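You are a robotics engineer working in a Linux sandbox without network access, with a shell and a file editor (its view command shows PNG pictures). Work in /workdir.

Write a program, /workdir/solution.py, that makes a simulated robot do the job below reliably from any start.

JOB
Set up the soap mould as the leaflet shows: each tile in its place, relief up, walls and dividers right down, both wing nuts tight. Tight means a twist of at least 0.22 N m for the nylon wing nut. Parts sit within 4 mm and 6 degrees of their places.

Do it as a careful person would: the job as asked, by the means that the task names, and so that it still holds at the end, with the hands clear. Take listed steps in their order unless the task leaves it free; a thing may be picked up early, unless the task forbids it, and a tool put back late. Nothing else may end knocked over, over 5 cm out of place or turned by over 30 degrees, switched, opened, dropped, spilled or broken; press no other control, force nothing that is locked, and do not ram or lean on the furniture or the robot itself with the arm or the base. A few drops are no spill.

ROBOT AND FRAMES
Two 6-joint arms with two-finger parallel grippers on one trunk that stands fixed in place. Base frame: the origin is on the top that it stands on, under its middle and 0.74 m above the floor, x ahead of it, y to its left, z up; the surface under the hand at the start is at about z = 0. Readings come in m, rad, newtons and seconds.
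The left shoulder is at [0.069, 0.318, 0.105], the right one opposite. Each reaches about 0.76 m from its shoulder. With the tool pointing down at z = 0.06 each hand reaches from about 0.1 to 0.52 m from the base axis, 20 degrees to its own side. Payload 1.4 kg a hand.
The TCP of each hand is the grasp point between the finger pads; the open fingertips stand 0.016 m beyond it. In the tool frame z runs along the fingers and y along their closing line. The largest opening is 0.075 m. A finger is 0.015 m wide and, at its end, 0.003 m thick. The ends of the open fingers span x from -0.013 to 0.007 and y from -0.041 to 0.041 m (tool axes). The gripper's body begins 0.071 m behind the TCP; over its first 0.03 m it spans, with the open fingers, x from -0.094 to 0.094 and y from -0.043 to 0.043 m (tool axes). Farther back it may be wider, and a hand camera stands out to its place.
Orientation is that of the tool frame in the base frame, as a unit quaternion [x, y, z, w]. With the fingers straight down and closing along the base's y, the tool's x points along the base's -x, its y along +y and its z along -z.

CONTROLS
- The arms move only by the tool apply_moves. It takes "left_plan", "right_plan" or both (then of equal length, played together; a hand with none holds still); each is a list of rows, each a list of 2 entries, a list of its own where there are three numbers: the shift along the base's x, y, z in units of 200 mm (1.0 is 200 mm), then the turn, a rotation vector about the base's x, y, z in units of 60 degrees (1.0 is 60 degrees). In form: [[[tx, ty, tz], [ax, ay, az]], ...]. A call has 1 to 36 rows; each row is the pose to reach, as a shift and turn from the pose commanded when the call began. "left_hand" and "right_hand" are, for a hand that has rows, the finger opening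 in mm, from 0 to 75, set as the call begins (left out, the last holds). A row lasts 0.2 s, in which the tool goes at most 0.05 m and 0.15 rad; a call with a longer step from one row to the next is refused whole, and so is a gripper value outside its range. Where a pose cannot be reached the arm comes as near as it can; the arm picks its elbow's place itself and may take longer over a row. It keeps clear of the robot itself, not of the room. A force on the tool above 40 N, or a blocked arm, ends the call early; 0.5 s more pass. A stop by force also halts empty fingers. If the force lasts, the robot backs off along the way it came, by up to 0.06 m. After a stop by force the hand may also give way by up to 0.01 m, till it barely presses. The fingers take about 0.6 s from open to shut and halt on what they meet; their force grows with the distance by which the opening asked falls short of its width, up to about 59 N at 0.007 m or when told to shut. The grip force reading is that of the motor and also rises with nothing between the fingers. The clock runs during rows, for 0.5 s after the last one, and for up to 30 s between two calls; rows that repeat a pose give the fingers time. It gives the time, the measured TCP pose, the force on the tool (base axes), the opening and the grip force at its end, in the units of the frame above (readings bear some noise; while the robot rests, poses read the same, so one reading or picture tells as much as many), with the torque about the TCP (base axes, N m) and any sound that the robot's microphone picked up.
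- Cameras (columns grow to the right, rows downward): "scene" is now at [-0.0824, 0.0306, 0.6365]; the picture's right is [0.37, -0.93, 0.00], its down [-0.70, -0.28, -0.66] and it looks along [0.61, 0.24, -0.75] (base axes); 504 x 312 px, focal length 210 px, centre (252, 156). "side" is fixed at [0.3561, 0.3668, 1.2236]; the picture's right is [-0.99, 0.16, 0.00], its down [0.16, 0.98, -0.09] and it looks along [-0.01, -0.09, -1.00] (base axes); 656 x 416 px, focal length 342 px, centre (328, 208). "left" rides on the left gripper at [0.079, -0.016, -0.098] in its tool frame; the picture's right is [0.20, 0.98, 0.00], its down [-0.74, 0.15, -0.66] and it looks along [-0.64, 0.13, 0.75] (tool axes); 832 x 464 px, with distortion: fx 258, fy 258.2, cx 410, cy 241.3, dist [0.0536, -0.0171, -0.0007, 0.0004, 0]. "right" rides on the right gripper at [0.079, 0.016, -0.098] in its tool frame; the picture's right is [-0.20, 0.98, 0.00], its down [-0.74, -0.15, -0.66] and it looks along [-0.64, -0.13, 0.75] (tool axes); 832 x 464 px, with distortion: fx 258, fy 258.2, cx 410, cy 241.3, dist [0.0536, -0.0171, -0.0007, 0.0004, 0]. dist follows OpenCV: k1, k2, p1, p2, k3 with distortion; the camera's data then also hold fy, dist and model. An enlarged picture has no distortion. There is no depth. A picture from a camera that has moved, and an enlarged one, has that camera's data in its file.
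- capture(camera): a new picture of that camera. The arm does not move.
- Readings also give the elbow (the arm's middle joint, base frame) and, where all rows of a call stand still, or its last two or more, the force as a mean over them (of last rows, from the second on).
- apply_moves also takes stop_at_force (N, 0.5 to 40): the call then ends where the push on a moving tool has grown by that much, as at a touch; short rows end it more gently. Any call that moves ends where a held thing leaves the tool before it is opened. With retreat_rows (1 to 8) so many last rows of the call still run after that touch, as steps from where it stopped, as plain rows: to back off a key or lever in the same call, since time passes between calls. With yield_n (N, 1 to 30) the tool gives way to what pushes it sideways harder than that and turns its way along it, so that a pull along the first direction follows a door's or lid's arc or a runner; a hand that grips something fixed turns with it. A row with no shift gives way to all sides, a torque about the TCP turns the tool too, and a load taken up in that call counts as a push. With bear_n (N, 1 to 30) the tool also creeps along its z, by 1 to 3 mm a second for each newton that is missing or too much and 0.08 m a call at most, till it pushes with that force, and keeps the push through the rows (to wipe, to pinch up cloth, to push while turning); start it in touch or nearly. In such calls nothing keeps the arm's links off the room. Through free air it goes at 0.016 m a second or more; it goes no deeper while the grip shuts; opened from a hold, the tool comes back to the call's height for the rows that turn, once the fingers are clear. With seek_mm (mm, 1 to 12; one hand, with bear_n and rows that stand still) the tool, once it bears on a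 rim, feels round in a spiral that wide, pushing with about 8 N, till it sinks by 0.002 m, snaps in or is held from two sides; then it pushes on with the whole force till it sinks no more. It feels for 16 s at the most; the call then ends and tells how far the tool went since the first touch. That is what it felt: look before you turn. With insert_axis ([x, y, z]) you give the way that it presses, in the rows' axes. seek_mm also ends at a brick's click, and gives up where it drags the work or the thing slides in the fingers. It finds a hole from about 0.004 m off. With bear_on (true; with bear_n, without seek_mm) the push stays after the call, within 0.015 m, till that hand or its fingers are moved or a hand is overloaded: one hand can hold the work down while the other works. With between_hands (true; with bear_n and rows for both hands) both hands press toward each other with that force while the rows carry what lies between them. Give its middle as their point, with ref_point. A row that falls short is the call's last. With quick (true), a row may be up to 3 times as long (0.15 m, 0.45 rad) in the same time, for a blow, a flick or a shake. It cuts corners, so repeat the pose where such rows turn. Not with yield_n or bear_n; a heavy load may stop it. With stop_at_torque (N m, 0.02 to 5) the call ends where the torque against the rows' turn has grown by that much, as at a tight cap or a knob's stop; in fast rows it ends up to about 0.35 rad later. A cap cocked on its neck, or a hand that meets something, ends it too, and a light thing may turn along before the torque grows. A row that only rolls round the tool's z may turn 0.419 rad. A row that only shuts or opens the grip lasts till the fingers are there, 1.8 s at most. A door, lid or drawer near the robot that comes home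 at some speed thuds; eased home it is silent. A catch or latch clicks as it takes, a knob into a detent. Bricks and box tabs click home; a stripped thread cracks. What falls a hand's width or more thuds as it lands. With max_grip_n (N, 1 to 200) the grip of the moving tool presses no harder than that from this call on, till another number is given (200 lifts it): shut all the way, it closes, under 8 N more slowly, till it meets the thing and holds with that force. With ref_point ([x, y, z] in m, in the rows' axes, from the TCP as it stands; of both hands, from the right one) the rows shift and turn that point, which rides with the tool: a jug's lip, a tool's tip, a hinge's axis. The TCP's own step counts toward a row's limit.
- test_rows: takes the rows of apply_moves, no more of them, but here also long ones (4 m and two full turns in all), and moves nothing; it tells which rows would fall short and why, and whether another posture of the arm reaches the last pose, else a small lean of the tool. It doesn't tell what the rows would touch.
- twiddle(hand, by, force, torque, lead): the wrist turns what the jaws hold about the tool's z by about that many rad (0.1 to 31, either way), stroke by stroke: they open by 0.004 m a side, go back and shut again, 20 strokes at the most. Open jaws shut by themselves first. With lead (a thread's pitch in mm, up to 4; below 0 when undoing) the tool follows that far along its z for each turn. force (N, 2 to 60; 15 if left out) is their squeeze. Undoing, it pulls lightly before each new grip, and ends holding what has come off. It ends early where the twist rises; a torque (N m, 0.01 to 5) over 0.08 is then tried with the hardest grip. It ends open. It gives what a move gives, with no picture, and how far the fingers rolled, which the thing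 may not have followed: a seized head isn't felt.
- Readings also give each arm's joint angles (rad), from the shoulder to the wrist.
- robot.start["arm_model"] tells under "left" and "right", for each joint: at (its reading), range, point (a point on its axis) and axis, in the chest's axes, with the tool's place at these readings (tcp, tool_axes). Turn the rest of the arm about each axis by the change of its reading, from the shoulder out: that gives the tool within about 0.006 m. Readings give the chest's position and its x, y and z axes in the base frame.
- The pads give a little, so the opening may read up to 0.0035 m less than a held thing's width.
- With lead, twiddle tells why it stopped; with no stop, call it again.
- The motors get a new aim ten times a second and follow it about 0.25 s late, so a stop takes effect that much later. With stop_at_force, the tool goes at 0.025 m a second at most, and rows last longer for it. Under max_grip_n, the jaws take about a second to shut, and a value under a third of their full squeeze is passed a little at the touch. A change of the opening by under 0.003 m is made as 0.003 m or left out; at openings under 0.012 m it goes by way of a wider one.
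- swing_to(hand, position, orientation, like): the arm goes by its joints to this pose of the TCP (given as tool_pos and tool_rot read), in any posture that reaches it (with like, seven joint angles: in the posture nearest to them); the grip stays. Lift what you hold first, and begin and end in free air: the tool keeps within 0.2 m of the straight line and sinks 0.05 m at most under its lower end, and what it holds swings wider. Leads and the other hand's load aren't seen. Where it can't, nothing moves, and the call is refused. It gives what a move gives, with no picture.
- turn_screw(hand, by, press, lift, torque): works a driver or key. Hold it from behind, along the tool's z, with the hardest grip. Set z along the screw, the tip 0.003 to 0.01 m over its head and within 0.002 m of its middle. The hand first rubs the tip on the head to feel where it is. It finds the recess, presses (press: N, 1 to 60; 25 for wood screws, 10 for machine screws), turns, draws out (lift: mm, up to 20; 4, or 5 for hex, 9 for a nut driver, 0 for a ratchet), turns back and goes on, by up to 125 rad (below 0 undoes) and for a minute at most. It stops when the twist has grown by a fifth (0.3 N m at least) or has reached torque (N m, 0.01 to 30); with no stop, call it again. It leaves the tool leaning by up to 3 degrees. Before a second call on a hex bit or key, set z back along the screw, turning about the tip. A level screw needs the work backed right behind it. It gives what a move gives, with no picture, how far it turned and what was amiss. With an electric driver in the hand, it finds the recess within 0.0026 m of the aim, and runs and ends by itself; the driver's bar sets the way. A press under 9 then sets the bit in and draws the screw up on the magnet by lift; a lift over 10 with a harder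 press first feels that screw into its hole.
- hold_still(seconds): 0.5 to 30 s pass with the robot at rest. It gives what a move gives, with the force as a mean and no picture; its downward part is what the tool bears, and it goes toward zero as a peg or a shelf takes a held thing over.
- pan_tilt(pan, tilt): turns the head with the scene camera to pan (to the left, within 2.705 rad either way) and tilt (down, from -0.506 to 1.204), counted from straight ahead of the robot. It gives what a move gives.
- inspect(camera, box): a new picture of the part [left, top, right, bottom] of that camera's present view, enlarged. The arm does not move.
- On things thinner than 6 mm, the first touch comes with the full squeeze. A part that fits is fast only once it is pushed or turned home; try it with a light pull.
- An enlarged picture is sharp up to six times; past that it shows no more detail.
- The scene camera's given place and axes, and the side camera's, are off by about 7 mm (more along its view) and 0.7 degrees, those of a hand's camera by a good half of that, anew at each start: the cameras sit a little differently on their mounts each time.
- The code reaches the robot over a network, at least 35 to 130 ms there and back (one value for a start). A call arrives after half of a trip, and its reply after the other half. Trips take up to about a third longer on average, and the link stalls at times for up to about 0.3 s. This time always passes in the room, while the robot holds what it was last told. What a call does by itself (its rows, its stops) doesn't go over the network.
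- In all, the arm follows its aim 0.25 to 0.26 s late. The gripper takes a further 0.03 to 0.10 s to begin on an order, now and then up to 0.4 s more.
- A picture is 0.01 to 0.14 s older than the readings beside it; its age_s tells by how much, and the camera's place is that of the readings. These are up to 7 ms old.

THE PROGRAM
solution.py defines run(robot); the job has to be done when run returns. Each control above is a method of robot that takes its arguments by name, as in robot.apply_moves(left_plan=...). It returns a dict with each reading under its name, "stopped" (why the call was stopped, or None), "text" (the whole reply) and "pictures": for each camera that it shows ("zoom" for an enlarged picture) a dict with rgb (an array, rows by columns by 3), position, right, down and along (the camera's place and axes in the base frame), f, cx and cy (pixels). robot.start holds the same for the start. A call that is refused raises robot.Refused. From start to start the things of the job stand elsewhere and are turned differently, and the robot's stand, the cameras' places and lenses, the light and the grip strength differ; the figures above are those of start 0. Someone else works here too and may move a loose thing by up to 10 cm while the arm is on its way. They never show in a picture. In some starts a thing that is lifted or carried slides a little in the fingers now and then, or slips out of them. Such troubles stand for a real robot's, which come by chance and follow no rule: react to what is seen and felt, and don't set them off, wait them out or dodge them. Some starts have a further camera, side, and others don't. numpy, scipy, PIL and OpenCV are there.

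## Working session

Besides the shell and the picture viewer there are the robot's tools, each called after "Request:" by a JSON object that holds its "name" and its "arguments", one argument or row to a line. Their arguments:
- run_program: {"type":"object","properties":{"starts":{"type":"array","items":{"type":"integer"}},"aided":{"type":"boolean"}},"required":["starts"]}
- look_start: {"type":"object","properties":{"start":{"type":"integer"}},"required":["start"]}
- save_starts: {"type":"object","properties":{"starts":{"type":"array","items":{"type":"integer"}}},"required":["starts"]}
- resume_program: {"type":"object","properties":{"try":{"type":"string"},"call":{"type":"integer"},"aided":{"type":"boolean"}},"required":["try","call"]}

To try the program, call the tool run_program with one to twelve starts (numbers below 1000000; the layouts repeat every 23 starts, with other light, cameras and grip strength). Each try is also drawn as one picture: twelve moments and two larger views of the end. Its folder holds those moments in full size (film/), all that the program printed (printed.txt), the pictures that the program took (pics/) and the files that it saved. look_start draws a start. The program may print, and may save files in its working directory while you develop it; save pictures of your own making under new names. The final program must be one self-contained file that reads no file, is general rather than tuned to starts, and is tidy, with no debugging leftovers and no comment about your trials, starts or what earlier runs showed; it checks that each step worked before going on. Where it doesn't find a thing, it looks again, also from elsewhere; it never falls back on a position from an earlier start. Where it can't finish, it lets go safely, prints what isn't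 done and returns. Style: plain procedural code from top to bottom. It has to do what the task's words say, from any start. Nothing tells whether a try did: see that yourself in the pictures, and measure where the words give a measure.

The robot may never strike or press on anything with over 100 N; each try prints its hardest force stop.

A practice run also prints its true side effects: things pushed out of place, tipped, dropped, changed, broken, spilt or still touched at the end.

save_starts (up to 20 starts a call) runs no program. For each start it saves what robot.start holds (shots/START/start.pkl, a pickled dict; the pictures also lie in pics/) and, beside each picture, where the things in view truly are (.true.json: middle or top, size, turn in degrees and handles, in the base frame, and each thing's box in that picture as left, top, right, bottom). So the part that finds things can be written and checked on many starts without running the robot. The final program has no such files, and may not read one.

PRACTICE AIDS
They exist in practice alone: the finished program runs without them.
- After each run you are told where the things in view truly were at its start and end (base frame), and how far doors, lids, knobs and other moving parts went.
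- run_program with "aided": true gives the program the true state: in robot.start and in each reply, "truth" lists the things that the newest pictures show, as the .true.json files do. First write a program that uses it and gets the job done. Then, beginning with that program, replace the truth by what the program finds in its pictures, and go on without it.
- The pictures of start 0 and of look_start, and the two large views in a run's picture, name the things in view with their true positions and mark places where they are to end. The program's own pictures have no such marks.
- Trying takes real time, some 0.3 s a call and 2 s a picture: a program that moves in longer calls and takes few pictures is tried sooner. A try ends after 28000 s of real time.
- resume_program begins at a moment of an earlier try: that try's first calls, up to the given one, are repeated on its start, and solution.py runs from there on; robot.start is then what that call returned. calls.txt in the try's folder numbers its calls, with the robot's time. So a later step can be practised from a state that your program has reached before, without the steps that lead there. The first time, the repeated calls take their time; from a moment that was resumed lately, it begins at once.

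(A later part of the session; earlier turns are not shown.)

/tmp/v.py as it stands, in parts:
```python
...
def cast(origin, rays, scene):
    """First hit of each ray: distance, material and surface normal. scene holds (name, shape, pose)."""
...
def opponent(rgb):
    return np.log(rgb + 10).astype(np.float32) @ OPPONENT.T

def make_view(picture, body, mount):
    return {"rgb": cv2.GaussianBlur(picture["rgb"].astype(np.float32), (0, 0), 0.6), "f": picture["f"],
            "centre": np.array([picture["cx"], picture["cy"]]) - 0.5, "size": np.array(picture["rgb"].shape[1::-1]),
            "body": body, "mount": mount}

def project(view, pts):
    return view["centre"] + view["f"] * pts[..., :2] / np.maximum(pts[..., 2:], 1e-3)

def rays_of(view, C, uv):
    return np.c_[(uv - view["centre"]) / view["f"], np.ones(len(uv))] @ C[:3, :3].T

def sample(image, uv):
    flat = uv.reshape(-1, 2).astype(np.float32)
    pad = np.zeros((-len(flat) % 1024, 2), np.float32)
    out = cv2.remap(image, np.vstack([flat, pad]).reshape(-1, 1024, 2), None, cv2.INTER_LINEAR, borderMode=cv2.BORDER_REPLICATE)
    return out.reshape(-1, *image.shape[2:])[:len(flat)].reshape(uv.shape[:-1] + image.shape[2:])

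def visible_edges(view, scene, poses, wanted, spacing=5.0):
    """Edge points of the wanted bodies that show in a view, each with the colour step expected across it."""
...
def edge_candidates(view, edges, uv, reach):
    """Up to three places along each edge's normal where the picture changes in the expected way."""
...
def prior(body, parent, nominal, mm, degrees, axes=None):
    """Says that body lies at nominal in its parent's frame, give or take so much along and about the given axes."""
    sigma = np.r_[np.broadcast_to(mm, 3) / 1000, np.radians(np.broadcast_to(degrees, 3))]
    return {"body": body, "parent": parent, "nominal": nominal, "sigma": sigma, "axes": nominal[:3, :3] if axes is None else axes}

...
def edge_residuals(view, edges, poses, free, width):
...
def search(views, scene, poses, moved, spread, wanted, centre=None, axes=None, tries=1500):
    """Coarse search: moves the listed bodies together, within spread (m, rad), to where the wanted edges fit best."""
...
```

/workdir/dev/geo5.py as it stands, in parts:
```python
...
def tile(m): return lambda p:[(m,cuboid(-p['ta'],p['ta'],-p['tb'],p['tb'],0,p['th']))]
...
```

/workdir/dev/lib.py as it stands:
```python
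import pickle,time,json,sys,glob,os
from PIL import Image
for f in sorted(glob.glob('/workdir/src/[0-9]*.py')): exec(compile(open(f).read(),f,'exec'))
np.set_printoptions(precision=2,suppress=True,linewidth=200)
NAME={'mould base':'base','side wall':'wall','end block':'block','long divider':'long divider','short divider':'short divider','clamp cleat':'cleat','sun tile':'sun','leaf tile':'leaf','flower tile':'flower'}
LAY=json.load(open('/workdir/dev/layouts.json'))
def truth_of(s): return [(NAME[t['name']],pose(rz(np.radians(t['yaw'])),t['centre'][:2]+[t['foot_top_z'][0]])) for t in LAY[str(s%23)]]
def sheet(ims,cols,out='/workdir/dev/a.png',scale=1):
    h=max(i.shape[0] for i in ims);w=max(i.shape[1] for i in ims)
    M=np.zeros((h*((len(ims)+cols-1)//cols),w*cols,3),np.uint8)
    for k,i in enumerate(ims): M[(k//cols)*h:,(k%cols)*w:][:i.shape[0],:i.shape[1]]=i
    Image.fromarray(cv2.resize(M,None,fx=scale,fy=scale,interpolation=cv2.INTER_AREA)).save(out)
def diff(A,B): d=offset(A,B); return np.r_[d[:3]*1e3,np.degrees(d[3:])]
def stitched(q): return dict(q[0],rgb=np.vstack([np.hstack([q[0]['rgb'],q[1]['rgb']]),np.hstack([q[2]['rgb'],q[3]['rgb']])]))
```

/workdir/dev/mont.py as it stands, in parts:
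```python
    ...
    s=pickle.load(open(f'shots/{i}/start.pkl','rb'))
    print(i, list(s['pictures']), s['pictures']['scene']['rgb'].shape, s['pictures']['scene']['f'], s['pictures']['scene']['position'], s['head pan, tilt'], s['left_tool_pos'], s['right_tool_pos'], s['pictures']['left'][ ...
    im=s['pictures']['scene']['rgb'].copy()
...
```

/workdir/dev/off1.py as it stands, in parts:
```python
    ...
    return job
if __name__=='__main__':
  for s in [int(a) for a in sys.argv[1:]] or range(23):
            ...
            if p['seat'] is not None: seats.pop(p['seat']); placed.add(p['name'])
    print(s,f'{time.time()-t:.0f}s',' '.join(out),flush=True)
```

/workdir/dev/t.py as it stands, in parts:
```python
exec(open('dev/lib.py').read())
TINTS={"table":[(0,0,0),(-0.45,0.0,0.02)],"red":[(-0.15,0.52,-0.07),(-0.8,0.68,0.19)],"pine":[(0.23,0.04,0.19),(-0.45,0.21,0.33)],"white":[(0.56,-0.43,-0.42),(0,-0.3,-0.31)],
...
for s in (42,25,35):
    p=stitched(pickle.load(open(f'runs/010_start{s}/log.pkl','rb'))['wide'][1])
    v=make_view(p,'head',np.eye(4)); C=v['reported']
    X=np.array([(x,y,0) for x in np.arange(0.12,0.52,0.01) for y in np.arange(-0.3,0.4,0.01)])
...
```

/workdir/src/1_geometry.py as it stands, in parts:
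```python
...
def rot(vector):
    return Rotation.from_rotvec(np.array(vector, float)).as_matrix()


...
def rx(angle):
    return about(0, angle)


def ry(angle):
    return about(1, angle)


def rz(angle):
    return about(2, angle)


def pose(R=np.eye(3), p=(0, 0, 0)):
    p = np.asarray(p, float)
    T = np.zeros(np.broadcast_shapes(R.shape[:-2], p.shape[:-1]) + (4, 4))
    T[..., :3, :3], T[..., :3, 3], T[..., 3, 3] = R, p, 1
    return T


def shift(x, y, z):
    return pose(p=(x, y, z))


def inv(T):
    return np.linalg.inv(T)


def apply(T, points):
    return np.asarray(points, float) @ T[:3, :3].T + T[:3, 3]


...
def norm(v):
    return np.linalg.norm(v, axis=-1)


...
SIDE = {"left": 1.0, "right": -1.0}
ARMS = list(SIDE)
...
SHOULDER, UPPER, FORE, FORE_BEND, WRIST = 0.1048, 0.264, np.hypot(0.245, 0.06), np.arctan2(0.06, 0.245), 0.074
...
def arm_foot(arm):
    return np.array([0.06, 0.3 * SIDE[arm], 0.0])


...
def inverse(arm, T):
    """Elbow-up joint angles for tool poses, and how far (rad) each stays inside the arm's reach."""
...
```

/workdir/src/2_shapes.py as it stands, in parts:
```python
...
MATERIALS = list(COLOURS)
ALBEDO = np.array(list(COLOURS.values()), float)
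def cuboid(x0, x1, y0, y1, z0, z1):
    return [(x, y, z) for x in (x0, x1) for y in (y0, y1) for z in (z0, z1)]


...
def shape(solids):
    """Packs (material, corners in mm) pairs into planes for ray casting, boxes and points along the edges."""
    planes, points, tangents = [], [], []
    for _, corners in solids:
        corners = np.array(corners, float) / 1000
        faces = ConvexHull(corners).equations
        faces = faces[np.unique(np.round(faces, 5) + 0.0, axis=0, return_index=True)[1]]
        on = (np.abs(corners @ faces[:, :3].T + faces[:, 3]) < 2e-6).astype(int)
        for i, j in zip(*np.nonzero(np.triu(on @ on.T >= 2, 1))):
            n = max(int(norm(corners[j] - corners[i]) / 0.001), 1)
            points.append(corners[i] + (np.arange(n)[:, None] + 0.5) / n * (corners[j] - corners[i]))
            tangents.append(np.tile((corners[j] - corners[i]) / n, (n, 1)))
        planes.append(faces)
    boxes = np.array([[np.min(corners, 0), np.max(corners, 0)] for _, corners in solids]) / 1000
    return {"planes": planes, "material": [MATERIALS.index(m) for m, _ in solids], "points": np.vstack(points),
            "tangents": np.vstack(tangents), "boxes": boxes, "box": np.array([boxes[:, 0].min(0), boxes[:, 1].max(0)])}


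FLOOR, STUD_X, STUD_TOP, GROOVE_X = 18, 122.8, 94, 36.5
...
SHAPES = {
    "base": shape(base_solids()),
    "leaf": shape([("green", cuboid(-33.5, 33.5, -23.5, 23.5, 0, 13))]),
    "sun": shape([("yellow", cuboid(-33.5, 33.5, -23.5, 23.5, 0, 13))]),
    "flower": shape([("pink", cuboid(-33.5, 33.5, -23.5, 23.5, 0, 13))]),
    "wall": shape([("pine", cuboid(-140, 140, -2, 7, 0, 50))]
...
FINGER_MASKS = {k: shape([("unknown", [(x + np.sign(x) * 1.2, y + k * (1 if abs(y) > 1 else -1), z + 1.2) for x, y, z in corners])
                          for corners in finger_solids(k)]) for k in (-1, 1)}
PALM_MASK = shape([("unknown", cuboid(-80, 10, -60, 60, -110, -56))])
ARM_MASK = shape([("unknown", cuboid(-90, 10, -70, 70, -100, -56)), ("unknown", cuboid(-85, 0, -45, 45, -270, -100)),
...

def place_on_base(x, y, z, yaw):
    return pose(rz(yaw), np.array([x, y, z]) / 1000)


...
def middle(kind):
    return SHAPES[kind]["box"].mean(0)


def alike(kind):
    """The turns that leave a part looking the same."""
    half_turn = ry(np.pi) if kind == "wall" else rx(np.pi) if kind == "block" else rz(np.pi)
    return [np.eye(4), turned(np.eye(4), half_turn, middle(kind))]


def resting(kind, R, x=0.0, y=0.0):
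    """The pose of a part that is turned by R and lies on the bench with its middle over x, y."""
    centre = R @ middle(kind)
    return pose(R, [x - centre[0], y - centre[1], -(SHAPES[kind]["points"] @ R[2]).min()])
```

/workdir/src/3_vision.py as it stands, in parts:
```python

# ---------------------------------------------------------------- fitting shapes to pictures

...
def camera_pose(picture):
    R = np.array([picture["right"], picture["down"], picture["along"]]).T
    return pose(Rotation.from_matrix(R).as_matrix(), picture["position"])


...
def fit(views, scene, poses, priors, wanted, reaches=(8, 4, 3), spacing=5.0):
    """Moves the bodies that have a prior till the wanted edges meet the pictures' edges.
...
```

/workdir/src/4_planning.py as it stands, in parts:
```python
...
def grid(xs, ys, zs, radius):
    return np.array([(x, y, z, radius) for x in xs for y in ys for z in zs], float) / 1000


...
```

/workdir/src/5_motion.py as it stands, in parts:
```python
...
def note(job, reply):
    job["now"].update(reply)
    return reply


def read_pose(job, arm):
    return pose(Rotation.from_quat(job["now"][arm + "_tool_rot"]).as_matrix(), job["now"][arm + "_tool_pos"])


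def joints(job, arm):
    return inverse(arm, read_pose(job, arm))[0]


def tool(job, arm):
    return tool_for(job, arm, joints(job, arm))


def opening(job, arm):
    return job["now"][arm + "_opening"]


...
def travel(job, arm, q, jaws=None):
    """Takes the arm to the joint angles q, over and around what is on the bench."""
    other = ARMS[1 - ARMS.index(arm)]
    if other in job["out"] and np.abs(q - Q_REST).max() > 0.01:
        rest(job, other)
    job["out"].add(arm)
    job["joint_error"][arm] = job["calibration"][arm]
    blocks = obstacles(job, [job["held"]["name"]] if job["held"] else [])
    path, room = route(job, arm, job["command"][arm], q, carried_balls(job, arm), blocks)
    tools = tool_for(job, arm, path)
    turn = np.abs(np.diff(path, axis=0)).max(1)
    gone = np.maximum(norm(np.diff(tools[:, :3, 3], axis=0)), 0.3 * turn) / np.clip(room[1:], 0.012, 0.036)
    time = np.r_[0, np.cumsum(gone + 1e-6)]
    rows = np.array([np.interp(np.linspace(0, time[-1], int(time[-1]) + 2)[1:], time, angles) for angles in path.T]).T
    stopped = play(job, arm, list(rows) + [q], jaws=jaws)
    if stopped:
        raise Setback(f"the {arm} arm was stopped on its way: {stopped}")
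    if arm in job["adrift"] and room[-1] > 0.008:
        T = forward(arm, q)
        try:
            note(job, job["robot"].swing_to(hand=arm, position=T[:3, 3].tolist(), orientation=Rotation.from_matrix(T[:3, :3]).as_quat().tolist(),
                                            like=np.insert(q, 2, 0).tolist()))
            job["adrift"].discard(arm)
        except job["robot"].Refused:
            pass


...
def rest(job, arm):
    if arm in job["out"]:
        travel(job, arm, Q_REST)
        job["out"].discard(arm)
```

View /workdir/dev/a.png

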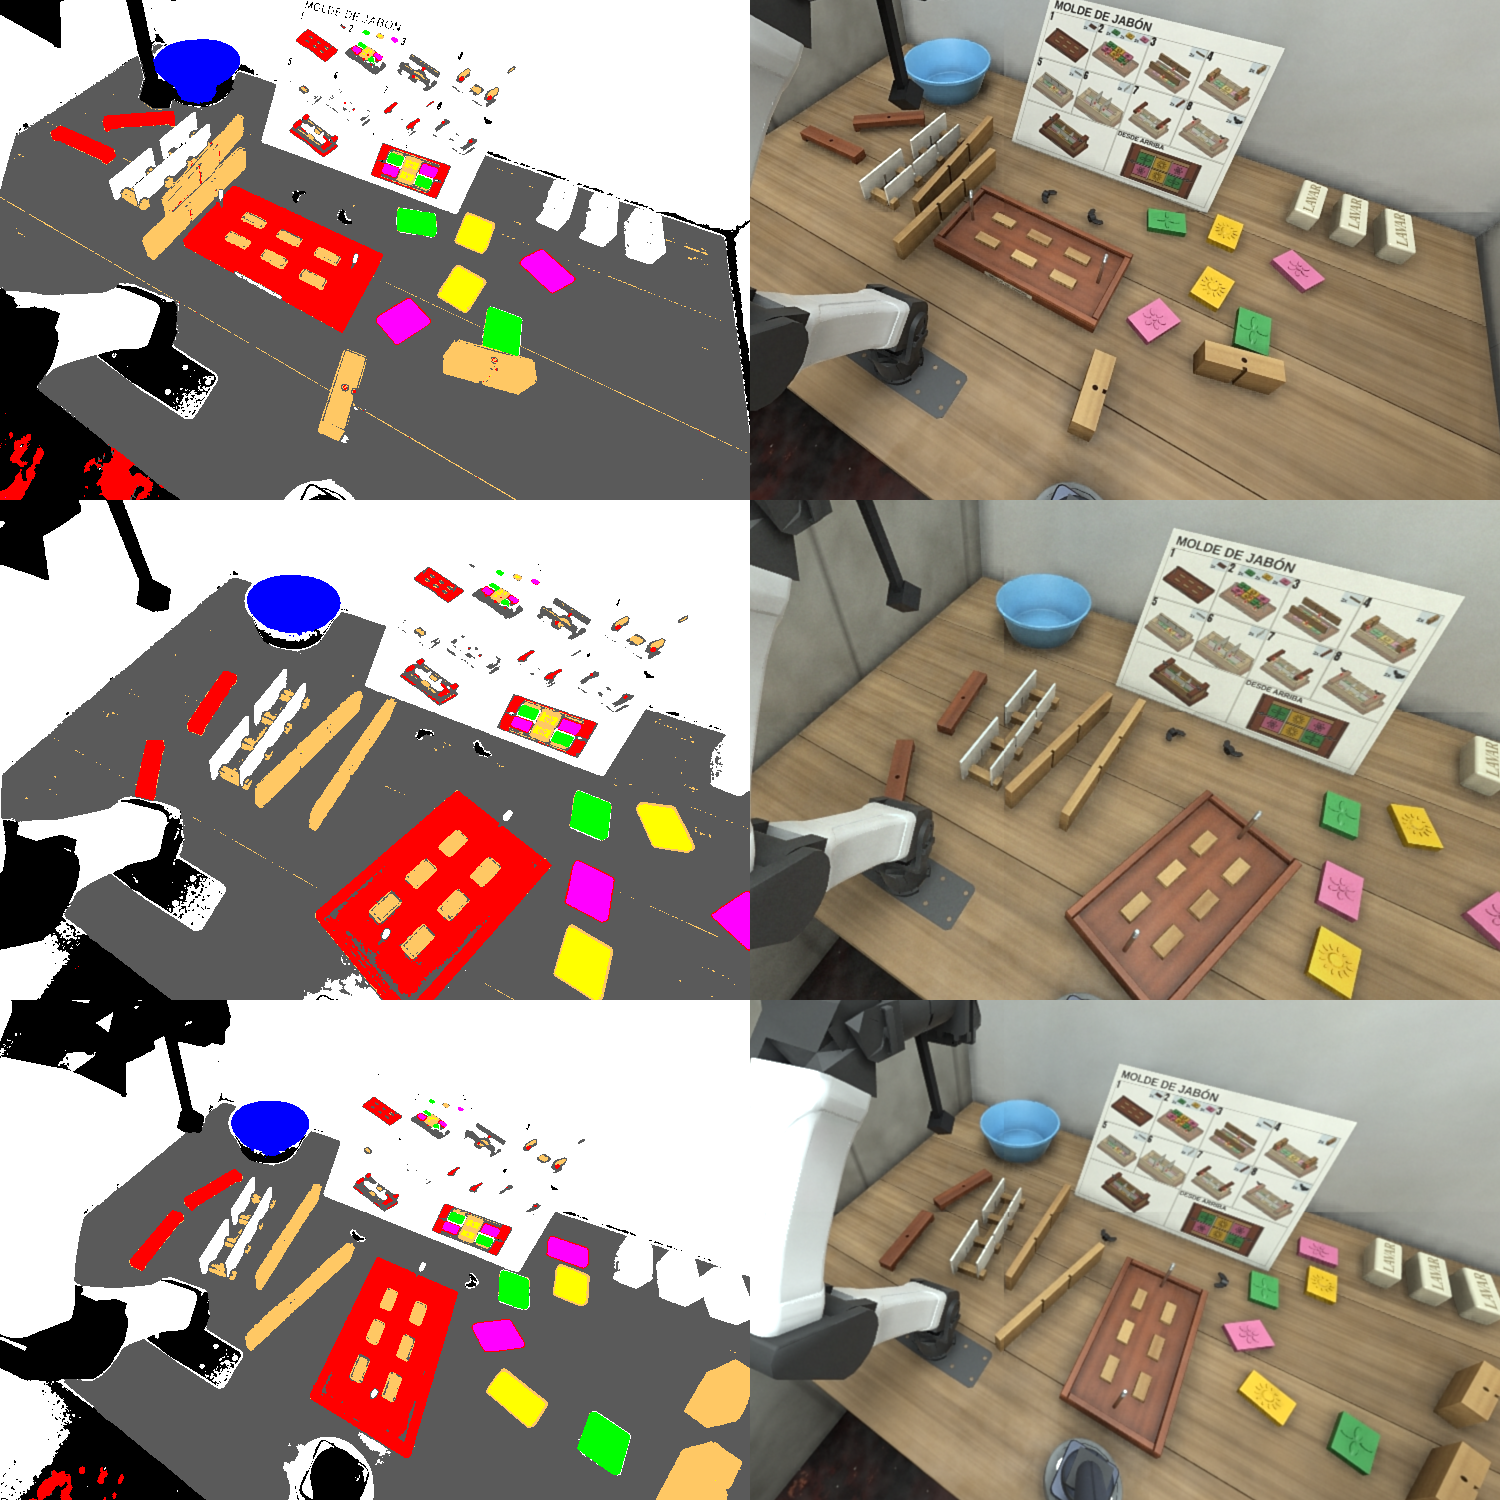

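```bash
cd /workdir; python - <<'E'
import re
s=open('src/2_shapes.py').read()
a=s.index('PALM_MASK'); b=s.index('def place_on_base')
s=s[:a]+'''HAND_MASK = shape([("unknown", cuboid(-82, 12, -68, 68, -110, -56)), ("unknown", cuboid(-88, 0, -45, 45, -270, -110)),
                   ("unknown", cuboid(60, 105, -38, 38, -125, -78)), ("unknown", cuboid(0, 65, -22, 22, -150, -105))])
LINK_MASK = shape([("unknown", cuboid(-58, 58, -48, 48, -45, 300))])
RACKS = {kind: shape([("unknown", cuboid(-half, half, -28, 28, -5, 15))]) for kind, half in (("long divider", 116), ("short divider", 60))}


'''+s[b:]
s+='''
def rest_turns(kind):
    """The ways in which a part can lie on the bench, the usual one first."""
    if kind == "nut":
        return [rx(np.pi / 2) @ rz(0.26), rx(np.pi / 2) @ rz(-0.26), np.eye(3)]
    over = {"wall": [rx(np.pi / 2), rx(-np.pi / 2)], "block": [ry(np.pi / 2), ry(-np.pi / 2)], "cleat": [ry(np.pi / 2), ry(np.pi)],
            "long divider": [rx(np.pi / 2)], "short divider": [rx(np.pi / 2)], "base": []}
    return [np.eye(3)] + over.get(kind, [rx(np.pi)])


def levelled(kind, T):
    """The nearest pose in which the part rests on the bench, and how far (m, at its ends) T is from that."""
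    ups = np.array([(R @ turn[:3, :3])[2] for R in rest_turns(kind) for turn in alike(kind)])
    up = T[:3, :3] @ ups[np.argmax(ups @ T[2, :3])]
    flat = resting(kind, rot(np.cross(up, [0, 0, 1]) / np.sinc(np.arccos(min(up[2], 1)) / np.pi)) @ T[:3, :3], *apply(T, middle(kind))[:2])
    return flat, apart(kind, T, flat)


def corners_of(box):
    return np.array(cuboid(*box.T.ravel()))


def apart(kind, A, B):
    """The farthest that a corner of a part lies from where it would be in another pose."""
    corners = corners_of(SHAPES[kind]["box"])
    return norm(apply(A, corners) - apply(B, corners)).max()

'''
open('src/2_shapes.py','w').write(s)
E
cat > src/6_looking.py <<'E'

# ---------------------------------------------------------------- looking

def turn_head(job, pan, tilt):
    pan, tilt = float(pan), float(min(tilt, 1.2))
    if np.abs(np.subtract(job["now"]["head pan, tilt"], (pan, tilt))).max() > 0.02:
        note(job, job["robot"].pan_tilt(pan=pan, tilt=tilt))


def head_camera(job):
    """Roughly where the head's camera is, reckoned from where it was at the start."""
    (pan, tilt), pivot = job["now"]["head pan, tilt"], np.array([-0.16, 0, 0])
    position = pivot + rz(pan - job["robot"].start["head pan, tilt"][0]) @ (job["lens"]["head"]["position"] - pivot)
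    return pose(rz(pan - np.pi / 2) @ rx(-np.pi / 2 - tilt), position)


def enlarged(job, camera, box):
    return job["robot"].inspect(camera="scene" if camera == "head" else camera, box=[int(b) for b in box])["pictures"]["zoom"]


def view_of(job, camera, picture):
    view = make_view(picture, camera, job["mount"][camera])
    if camera == "head":
        job["head"] = view["reported"]
    return view


def look(job, camera, points, most=6.0):
    """A picture from the head or a hand, enlarged so that the points fill it."""
    lens = job["lens"][camera]
    size = np.array(lens["rgb"].shape[1::-1])

    def pixels():
        seen = apply(inv(head_camera(job) if camera == "head" else tool(job, camera) @ job["mount"][camera]), points)
        return [lens["cx"], lens["cy"]] + lens["f"] * seen[:, :2] / np.maximum(seen[:, 2:], 0.01)

    if camera == "head" and (np.abs(pixels() / size - 0.5) > 0.45).any():
        x, y, z = points.mean(0)
        turn_head(job, np.arctan2(y, x + 0.16), np.arctan2(0.63 - z, np.hypot(x + 0.16, y) - 0.08))
    uv = np.clip(pixels(), 0, size)
    half = size / 2 * np.clip((np.ptp(uv, axis=0) / size).max() * 1.08 + 0.03, 1 / most, 1)
    centre = np.clip((uv.min(0) + uv.max(0)) / 2, half, size - half)
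    return view_of(job, camera, enlarged(job, camera, np.r_[centre - half, centre + half]))


def outline(job, name, T=None, margin=0.0):
    box = SHAPES[job["kind"][name]]["box"] + np.outer([-1, 1], [margin, margin, margin])
    return apply(job["poses"][name] if T is None else T, corners_of(box))


def link_poses(job, arm):
    q = joints(job, arm) + job["joint_error"][arm]
    upper = pose(rz(-SIDE[arm] * q[0]), arm_foot(arm)) @ pose(ry(q[1]), (0.02, 0, SHOULDER))
    return [upper, upper @ pose(ry(q[2] - FORE_BEND), (0, 0, UPPER)), pose(p=arm_foot(arm) - [0, 0, 0.15])]


def scene_now(job):
    """All that may show in a picture, as (body, shape, pose on the body), and the bodies' poses."""
    poses = dict(job["poses"], bench=np.eye(4), head=job["head"], **{arm: tool(job, arm) for arm in ARMS})
    if job["held"]:
        poses[job["held"]["name"]] = poses[job["held"]["arm"]] @ job["held"]["in_hand"]
    scene = [(name, SHAPES[job["kind"][name]], np.eye(4)) for name in job["poses"]]
    scene += [("bench", solid, T) for solid, T in job["racks"]]
    for arm in ARMS:
        scene += [(arm, FINGER_MASKS[k], shift(0, k * opening(job, arm) / 2, 0)) for k in (-1, 1)]
        scene += [(arm, HAND_MASK, np.eye(4))] + [("bench", LINK_MASK, T) for T in link_poses(job, arm)]
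    return scene, poses


def belief(job, name, poses):
    """What is known of a body's pose before a picture is fitted."""
    T, held = poses[name], job["held"]
    if name in ARMS or name == "head":
        return prior(name, None, T, *((1.5, 0.3) if name in ARMS else (0.8, 0.1)))
    if held and held["name"] == name:
        return prior(name, held["arm"], inv(poses[held["arm"]]) @ T, (4, 0.5, 4), (12 if job["kind"][name] == "nut" else 1, 5, 1.5))
    if name in job["placed"]:
        return prior(name, "base", inv(poses["base"]) @ T, (1, 1, 0.5), (1, 0.5, 1))
    flat, gap = levelled(job["kind"][name], T)
    if gap < 0.0025:
        return prior(name, None, flat, (8, 8, 0.2), (3, 3, 10) if job["kind"][name] == "nut" else (0.15, 0.15, 5))
    return prior(name, None, T, (8, 8, 1.5), (3, 3, 5))


def mould(job):
    return ["base"] + list(job["placed"])


def adopt(job, result, names, arm=None):
    """Takes fitted poses over, and with them where the arm's hand truly is."""
    job["poses"].update({name: result["poses"][name] for name in names})
    if arm:
        job["joint_error"][arm] = inverse(arm, result["poses"][arm])[0] - joints(job, arm)
    if job["held"] and job["held"]["name"] in names:
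        job["held"]["in_hand"] = inv(result["poses"][job["held"]["arm"]]) @ result["poses"][job["held"]["name"]]


def grooves_seen(view, scene, poses, name, kind):
    """How plainly a wall's or a block's grooves show where its pose puts them."""
    if kind == "wall":
        spots, beside = [(x, y, z) for x in (-GROOVE_X, GROOVE_X) for y, z in GROOVE_PROBES], [8, 0, 0]
    else:
        spots, beside = [(y - 8, 0, z) for y, z in GROOVE_PROBES], [0, 8, 0]
    camera = poses[view["body"]] @ view["mount"]
    points = apply(inv(camera) @ poses[name], (np.array(spots)[:, None] + np.outer([0, -1, 1], beside)).reshape(-1, 3) / 1000)
    uv = project(view, points)
    depth = cast(camera[:3, 3], rays_of(view, camera, uv), [(n, solid, poses[n] @ local) for n, solid, local in scene])[0]
    shown = ((depth > points[:, 2] - 0.001) & (uv > 0).all(1) & (uv < view["size"]).all(1)).reshape(-1, 3).all(1)
    colour = opponent(sample(view["rgb"], uv)).reshape(-1, 3, 3)
    return (np.minimum(norm(colour[:, :1] - colour[:, 1:]).min(1), 0.4) - 0.12)[shown].sum()


GROOVE_PROBES = [(y, z) for y in (-5.5, -3.8) for z in (0, 50)] * 2 + [(-7, z) for z in (12, 20, 30, 38)]


def right_way_round(view, scene, poses, name, kind):
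    """The part's pose, turned half round if its grooves are on the other side."""
    if kind not in ("wall", "block"):
        return poses[name]
    options = [poses[name], poses[name] @ pose(rz(np.pi))]
    return options[np.argmax([grooves_seen(view, scene, dict(poses, **{name: T}), name, kind) for T in options])]


# ---------------------------------------------------------------- finding things on the bench

# How each material differs from the bench in the picture (see opponent): lit from above, and in the shade.
TINTS = {"table": [(0, 0, 0), (-0.45, 0, 0.02)], "red": [(-0.15, 0.52, -0.07), (-0.8, 0.68, 0.19)],
         "pine": [(0.23, 0.04, 0.19), (-0.45, 0.21, 0.33)], "white": [(0.56, -0.43, -0.42), (0, -0.3, -0.31)],
         "pink": [(0.35, 0.87, -1.0), (-0.39, 1.0, -0.85)], "yellow": [(0.19, 0.03, 1.64), (-0.57, 0.19, 1.85)],
         "green": [(-0.02, -2.0, 0.53), (-0.74, -1.6, 0.68)], "black": [(-0.9, -0.38, -0.5), (-1.4, -0.25, -0.3)],
         "room": [(0.2, -1.9, -1.0), (-0.5, -1.5, -0.9)]}
VANTAGES = [(None, -0.4), (None, 0.55), ("left", 0.85), ("right", -0.75)]
Q_ASIDE = np.array([0.75, 0.35, 1.0, 0.9, np.pi / 2, 0.0])


def silhouettes(view, camera, placed, material=None):
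    mask = np.zeros(view["rgb"].shape[:2], np.uint8)
    for solid, T in placed:
        for box, m in zip(solid["boxes"], solid["material"]):
            points = apply(inv(camera) @ T, corners_of(box))
            if material in (None, m) and points[:, 2].max() > 0.05:
                points[:, 2] = np.maximum(points[:, 2], 0.03)
                cv2.fillConvexPoly(mask, cv2.convexHull(np.round(project(view, points)).astype(np.int32)), 1)
    return cv2.dilate(mask, np.ones((3, 3))) > 0


def with_materials(job, view):
    """Adds to a view of the head the material that each pixel shows, judged against the colour of the bench."""
    view.update(camera=job["head"] @ view["mount"], scene=scene_now(job))
    if "bench colour" not in job:
        uv = project(view, apply(inv(view["camera"]), grid(range(120, 520, 10), range(-400, 300, 10), [0], 0)[:, :3]))
        job["bench colour"] = np.median(sample(view["rgb"], uv[((uv > 0) & (uv < view["size"])).all(1)]), 0)
    colour = opponent(view["rgb"] * ALBEDO[0] / job["bench colour"]) - opponent(ALBEDO[0])
    tints = np.array(list(TINTS.values()), np.float32).reshape(-1, 3) * [0.25, 1, 1]
    nearest = ((tints ** 2).sum(1) - 2 * (colour * [0.25, 1, 1]) @ tints.T).argmin(2)
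    view.update(material=np.array([MATERIALS.index(m) for m in TINTS])[nearest // 2], lit=nearest % 2 == 0)
    return view


def wide_view(job, vantage):
    """The head's whole picture at twice its size, with one arm held aside or both at rest."""
    aside, pan = vantage
    for arm in ARMS:
        if arm != aside:
            rest(job, arm)
    if aside:
        travel(job, aside, Q_ASIDE)
    turn_head(job, pan, 0.85)
    h, w = np.array(job["lens"]["head"]["rgb"].shape[:2]) // 2
    quarters = [[enlarged(job, "head", (x, y, x + w, y + h)) for x in (0, w)] for y in (0, h)]
    rgb = np.vstack([np.hstack([quarter["rgb"] for quarter in row]) for row in quarters])
    return with_materials(job, view_of(job, "head", dict(quarters[0][0], rgb=rgb)))


def scene_then(job, view):
    """The scene of an earlier view: the arms as they stood then, and the parts as known now."""
    scene, poses = view["scene"]
    scene = [item for item in scene if item[0] in ARMS or item[1] is LINK_MASK]
    scene += [(name, SHAPES[job["kind"][name]], np.eye(4)) for name in job["poses"]] + [("bench", solid, T) for solid, T in job["racks"]]
    return scene, dict(poses, **job["poses"])


def template(kind, T):
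    """Points on a part's upper side, points inside it and points just around it, as it lies at T."""
    solid = SHAPES[kind]
    low, high = apply(T, solid["points"]).min(0) - 0.008, apply(T, solid["points"]).max(0) + 0.008
    xy = np.stack(np.meshgrid(np.arange(low[0], high[0], 0.0013), np.arange(low[1], high[1], 0.0013), indexing="ij"), -1)
    depth, material, _ = cast(np.array([0, 0, 50.0]), np.c_[xy.reshape(-1, 2) / 50, -np.ones(xy.size // 2)], [(kind, solid, T)])
    hit, own = (depth < 50).reshape(xy.shape[:2]).astype(np.uint8), (material == solid["material"][0]).reshape(xy.shape[:2])
    top = np.c_[xy[own], 50 - depth[own.ravel()]]
    around = xy[cv2.dilate(hit, np.ones((11, 11))) > cv2.dilate(hit, np.ones((5, 5)))]
    top, around = (points[np.linspace(0, len(points) - 1, 47).astype(int)] for points in (top, around))
    inside = top[::2] * [1, 1, 0.6 if kind != "nut" else 1]
    return top, inside, np.c_[around, np.full(len(around), np.median(top[:, 2]))]


def candidates(job, view, kind, R, height, area):
    """Likely poses of a part that is turned by R and lies at some height, judged by the materials in a view."""
    rng = np.random.default_rng(0)
    scene, poses = scene_then(job, view)
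    placed, m = [(solid, poses[name] @ local) for name, solid, local in scene], SHAPES[kind]["material"][0]
    own = (view["material"] == m) & ~silhouettes(view, view["camera"], placed, m)
    robot = silhouettes(view, view["camera"], [item for item in placed if item[0]["material"][0] == MATERIALS.index("unknown") and item[1][2, 3] != RACK_TOP])
    own &= ~robot
    lit = own & (view["lit"] | (kind == "nut"))
    doubt = 0.35 * silhouettes(view, view["camera"], placed)
    around = lit if kind != "nut" else (view["material"] != MATERIALS.index("table")) & (doubt == 0) | own
    maps = np.dstack([np.maximum(lit, doubt), np.maximum(own, doubt), around]).astype(np.float32)
    T = shift(0, 0, height) @ resting(kind, R)
    groups = template(kind, T)
    points, group = np.vstack(groups), np.repeat([0, 1, 2], [len(g) for g in groups])
    weights = np.array([0.6, 0.4, -0.8])[group] / np.bincount(group)[group]
    rays = rays_of(view, view["camera"], np.argwhere(lit)[:, ::-1])
    xy = view["camera"][:2, 3] + rays[:, :2] * (np.median(groups[0][:, 2]) - view["camera"][2, 3]) / np.minimum(rays[:, 2:], -0.01)
    xy = xy[(xy > area[0]).all(1) & (xy < area[1]).all(1) & (free_of_clutter(job, xy) > 0)]
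    if not len(xy):
        return []
    radius = norm(points[:, :2]).max()
    xy = rng.permutation(xy[np.unique(np.round(xy / (0.012 if kind == "base" else 0.005)), axis=0, return_index=True)[1]])[:1500]
    yaws = np.arange(0, 2 * np.pi if kind == "nut" else np.pi, min(0.012 / radius, 0.3))
    d = np.c_[np.repeat(xy, len(yaws), 0), np.tile(yaws, len(xy))]

    def scores(d, blur):
        c, s = np.cos(d[:, 2:]), np.sin(d[:, 2:])
        world = np.stack(np.broadcast_arrays(d[:, :1] + c * points[:, 0] - s * points[:, 1], d[:, 1:2] + s * points[:, 0] + c * points[:, 1], points[:, 2]), -1)
        uv = project(view, (world.astype(np.float32) - view["camera"][:3, 3].astype(np.float32)) @ view["camera"][:3, :3].astype(np.float32))
        values = sample(cv2.GaussianBlur(maps, (0, 0), blur), uv)[:, np.arange(len(points)), group]
        return np.where(((uv > 0) & (uv < view["size"])).all(2), values, 0.3) @ weights

    def distinct(d, score, count):
        keep = []
        for k in np.argsort(-score)[:3000]:
            gaps = np.abs(d[keep] - d[k]) if keep else np.ones((1, 3))
            if (norm(gaps[:, :2]) + radius * np.abs(np.sin(gaps[:, 2] / (1 + (kind == "nut"))))).min() > 0.006 + 0.12 * radius:
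                keep.append(k)
                if len(keep) == count:
                    break
        return d[keep], score[keep]

    d, score = distinct(d, np.concatenate([scores(part, 1.5) for part in np.array_split(d, len(d) // 15000 + 1)]), 30)
    for size in (0.005, 0.003, 0.002, 0.001):
        trials = d[:, None] + np.r_[np.zeros((1, 3)), rng.normal(size=(60, 3))] * [size, size, size / radius]
        score = scores(trials.reshape(-1, 3), 0.8).reshape(len(d), -1)
        d, score = trials[np.arange(len(d)), score.argmax(1)], score.max(1)
    return [(value, pose(rz(yaw), (x, y, 0)) @ T) for (x, y, yaw), value in zip(*distinct(d, score, 4))]


RACK_TOP = 0.005
BENCH = np.array([[0.03, -0.72], [0.78, 0.92]])


def spot(job, views, name, turns, heights=None, area=BENCH):
    """Looks for a part in views of the head. Gives how well the best pose fits (0 to 1) and that pose."""
    kind = job["kind"][name]
    heights = heights or [RACK_TOP if kind in RACKS and turns[0][2, 2] == 1 else 0]
    found = [(score, T, view) for view in views for R in turns for height in heights for score, T in candidates(job, view, kind, R, height, area)]
    best = 0, None
    for score, T, view in sorted(found, key=lambda f: -f[0])[:5]:
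        if score < max(0.25, 2 * best[0] - 1 + 0.05):
            break
        scene, poses = scene_then(job, view)
        scene, poses[name] = scene + [(name, SHAPES[kind], np.eye(4))], T
        poses = search([view], scene, poses, [name], {name}, (2.5, 2.5, 0), (0, 0, 0.15 / norm(np.ptp(SHAPES[kind]["box"], axis=0)) * 1.5))
        result = fit([view], scene, poses, [belief(job, name, poses)], {name}, (4, 3), 3.0)
        merit = (score + result["share"][name]) / 2
        if merit > best[0]:
            best = merit, right_way_round(view, scene, result["poses"], name, kind)
    return best


def free_of_clutter(job, xy):
    """How far (m) each point lies from anything on the bench that is not part of the job, and from the bench's edges."""
    return sample(job["clutter"], (np.asarray(xy) - BENCH[0])[..., ::-1] / 0.004)


def map_clutter(job, views):
    xy = np.stack(np.meshgrid(*np.arange(0, 0.75, 0.004)[None] + BENCH[0, 0], np.arange(0, 1.64, 0.004) + BENCH[0, 1], indexing="ij"), -1)
    foreign, bare = np.zeros((2,) + xy.shape[:2], bool)
    for view in views:
        scene, poses = scene_then(job, view)
        known = silhouettes(view, view["camera"], [(solid, poses[name] @ local) for name, solid, local in scene])
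        odd = np.isin(view["material"], [MATERIALS.index(m) for m in ("white", "black", "room")])
        uv = project(view, apply(inv(view["camera"]), np.dstack([xy, np.zeros(xy.shape[:2])])))
        inside = ((uv > 0) & (uv < view["size"] - 1)).all(2) & (sample(known.astype(np.float32), uv) == 0)
        foreign |= inside & (sample(odd.astype(np.float32), uv) > 0.5)
        bare |= inside & (sample((view["material"] == 0).astype(np.float32), uv) > 0.5)
    foreign = (foreign & ~bare & ((xy[..., 0] > 0.3) | (np.abs(xy[..., 1]) > 0.45))).astype(np.uint8)
    foreign = cv2.morphologyEx(foreign, cv2.MORPH_OPEN, np.ones((3, 3)))
    _, labels, stats, _ = cv2.connectedComponentsWithStats(foreign)
    foreign = cv2.morphologyEx(foreign * (stats[labels, cv2.CC_STAT_AREA] > 150), cv2.MORPH_CLOSE, np.ones((15, 15)))
    job["clutter"] = 0.004 * (cv2.distanceTransform(1 - foreign, cv2.DIST_L2, 5) - cv2.distanceTransform(foreign, cv2.DIST_L2, 5))

E
cat > dev/off2.py <<'E'
exec(open('dev/lib.py').read())
def draw(view,scene,poses,wanted,scale=2,spacing=3.0,reach=3):
    im=cv2.resize(np.clip(view['rgb'],0,255).astype(np.uint8),None,fx=scale,fy=scale,interpolation=cv2.INTER_CUBIC)
    e=visible_edges(view,scene,poses,set(wanted),spacing)
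    if len(e['uv']):
        e['at'],e['quality']=edge_candidates(view,e,reach)
        gap,w,_=edge_residuals(view,e,poses,[],2.5)
        for p,g,ww in zip(e['uv'],gap,w):
            q=np.round((p+0.5)*scale-0.5).astype(int)
            cv2.circle(im,(int(q[0]),int(q[1])),1 if scale>1.4 else 0,(0,255,255) if ww>0.1 and abs(g)<1.3 else (255,0,0),-1)
    return im
ORDER=['base']+[k for k in ('leaf','sun','flower','wall','block') for _ in range(2)]+['long divider']+[k for k in ('short divider','cleat','nut') for _ in range(2)]
if __name__=='__main__':
  ims=[]
  for s in [int(a) for a in sys.argv[1:]]:
    L=pickle.load(open(f'runs/010_start{s}/log.pkl','rb'))
    now=dict(L['start'])
    for a,o,T,p in L['fingers']: now[a+'_tool_pos']=T[:3,3]; now[a+'_tool_rot']=Rotation.from_matrix(T[:3,:3]).as_quat(); now[a+'_opening']=o
    job={'now':now,'poses':{},'kind':{},'held':None,'placed':{},'racks':[],'joint_error':{a:np.zeros(6) for a in ARMS},'mount':{'head':np.eye(4)},'clutter':np.ones((188,410),np.float32)}
    t=time.time()
    views=[with_materials(job,view_of(job,'head',stitched(q))) for q in L['wide']]
    tr=truth_of(s)
    # stand-in for the calibration
    v=views[1]; poses={str(i):T for i,(k,T) in enumerate(tr)}; names=set(poses); poses['head']=v['reported']
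    scene=[(str(i),SHAPES[k],np.eye(4)) for i,(k,T) in enumerate(tr)]
    job['kind']['base']='base'; print('base before calibration',spot(job,views,'base',[np.eye(3)])[0])
    ps=search([v],scene,poses,['head'],names,7,0.8); r=fit([v],scene,ps,[prior('head',None,v['reported'],8,1)],names)
    job['mount']['head']=inv(v['reported'])@r['poses']['head']
    views=[with_materials(job,view_of(job,'head',stitched(q))) for q in L['wide']]
    out=[]
    for i,kind in enumerate(ORDER):
        name='base' if kind=='base' else f'{kind} {i}'; job['kind'][name]=kind; t0=time.time()
        merit,T=spot(job,views,name,rest_turns(kind)[:3 if kind=='nut' else 1])
        if T is None: out.append(f'{kind}:none'); continue
        job['poses'][name]=T
        if kind in RACKS: job['racks'].append((RACKS[kind],pose(T[:3,:3],[T[0,3],T[1,3],RACK_TOP])))
        e=[apart(kind,T,U@A) for k,U in tr if k==kind for A in alike(kind)]
        out.append(f'{kind[:5]}:{merit:.2f}/{min(e)*1e3 if e else -1:.1f}')
    map_clutter(job,views)
    print(s,f'{time.time()-t:.0f}s',' '.join(out))
    ims.append(draw(views[1],*scene_then(job,views[1]),job['poses'],scale=1,spacing=1.5)[120:560,200:1008])
    c=np.clip(job['clutter']*1500+128,0,255).astype(np.uint8)[::-1,::-1]; c[np.abs(job['clutter'][::-1,::-1])<0.005]=0
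    ims.append(cv2.resize(np.dstack([c]*3),None,fx=1.9,fy=1.9))
  sheet(ims[:6],2)
E
python dev/off2.py 23 25 42
```

```text
Traceback (most recent call last):
  File "/workdir/dev/off2.py", line 26, in <module>
    job['kind']['base']='base'; print('base before calibration',spot(job,views,'base',[np.eye(3)])[0])
                                                                ~~~~^^^^^^^^^^^^^^^^^^^^^^^^^^^^^^
  File "/workdir/src/6_looking.py", line 256, in spot
    found = [(score, T, view) for view in views for R in turns for height in heights for score, T in candidates(job, view, kind, R, height, area)]
                                                                                                     ~~~~~~~~~~^^^^^^^^^^^^^^^^^^^^^^^^^^^^^^^^^^
  File "/workdir/src/6_looking.py", line 210, in candidates
    groups = template(kind, T)
  File "/workdir/src/6_looking.py", line 192, in template
    top, around = (points[np.linspace(0, len(points) - 1, 47).astype(int)] for points in (top, around))
    ^^^^^^^^^^^
  File "/workdir/src/6_looking.py", line 192, in <genexpr>
    top, around = (points[np.linspace(0, len(points) - 1, 47).astype(int)] for points in (top, around))
                   ~~~~~~^^^^^^^^^^^^^^^^^^^^^^^^^^^^^^^^^^^^^^^^^^^^^^^^^
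IndexError: index 0 is out of bounds for axis 0 with size 0
```

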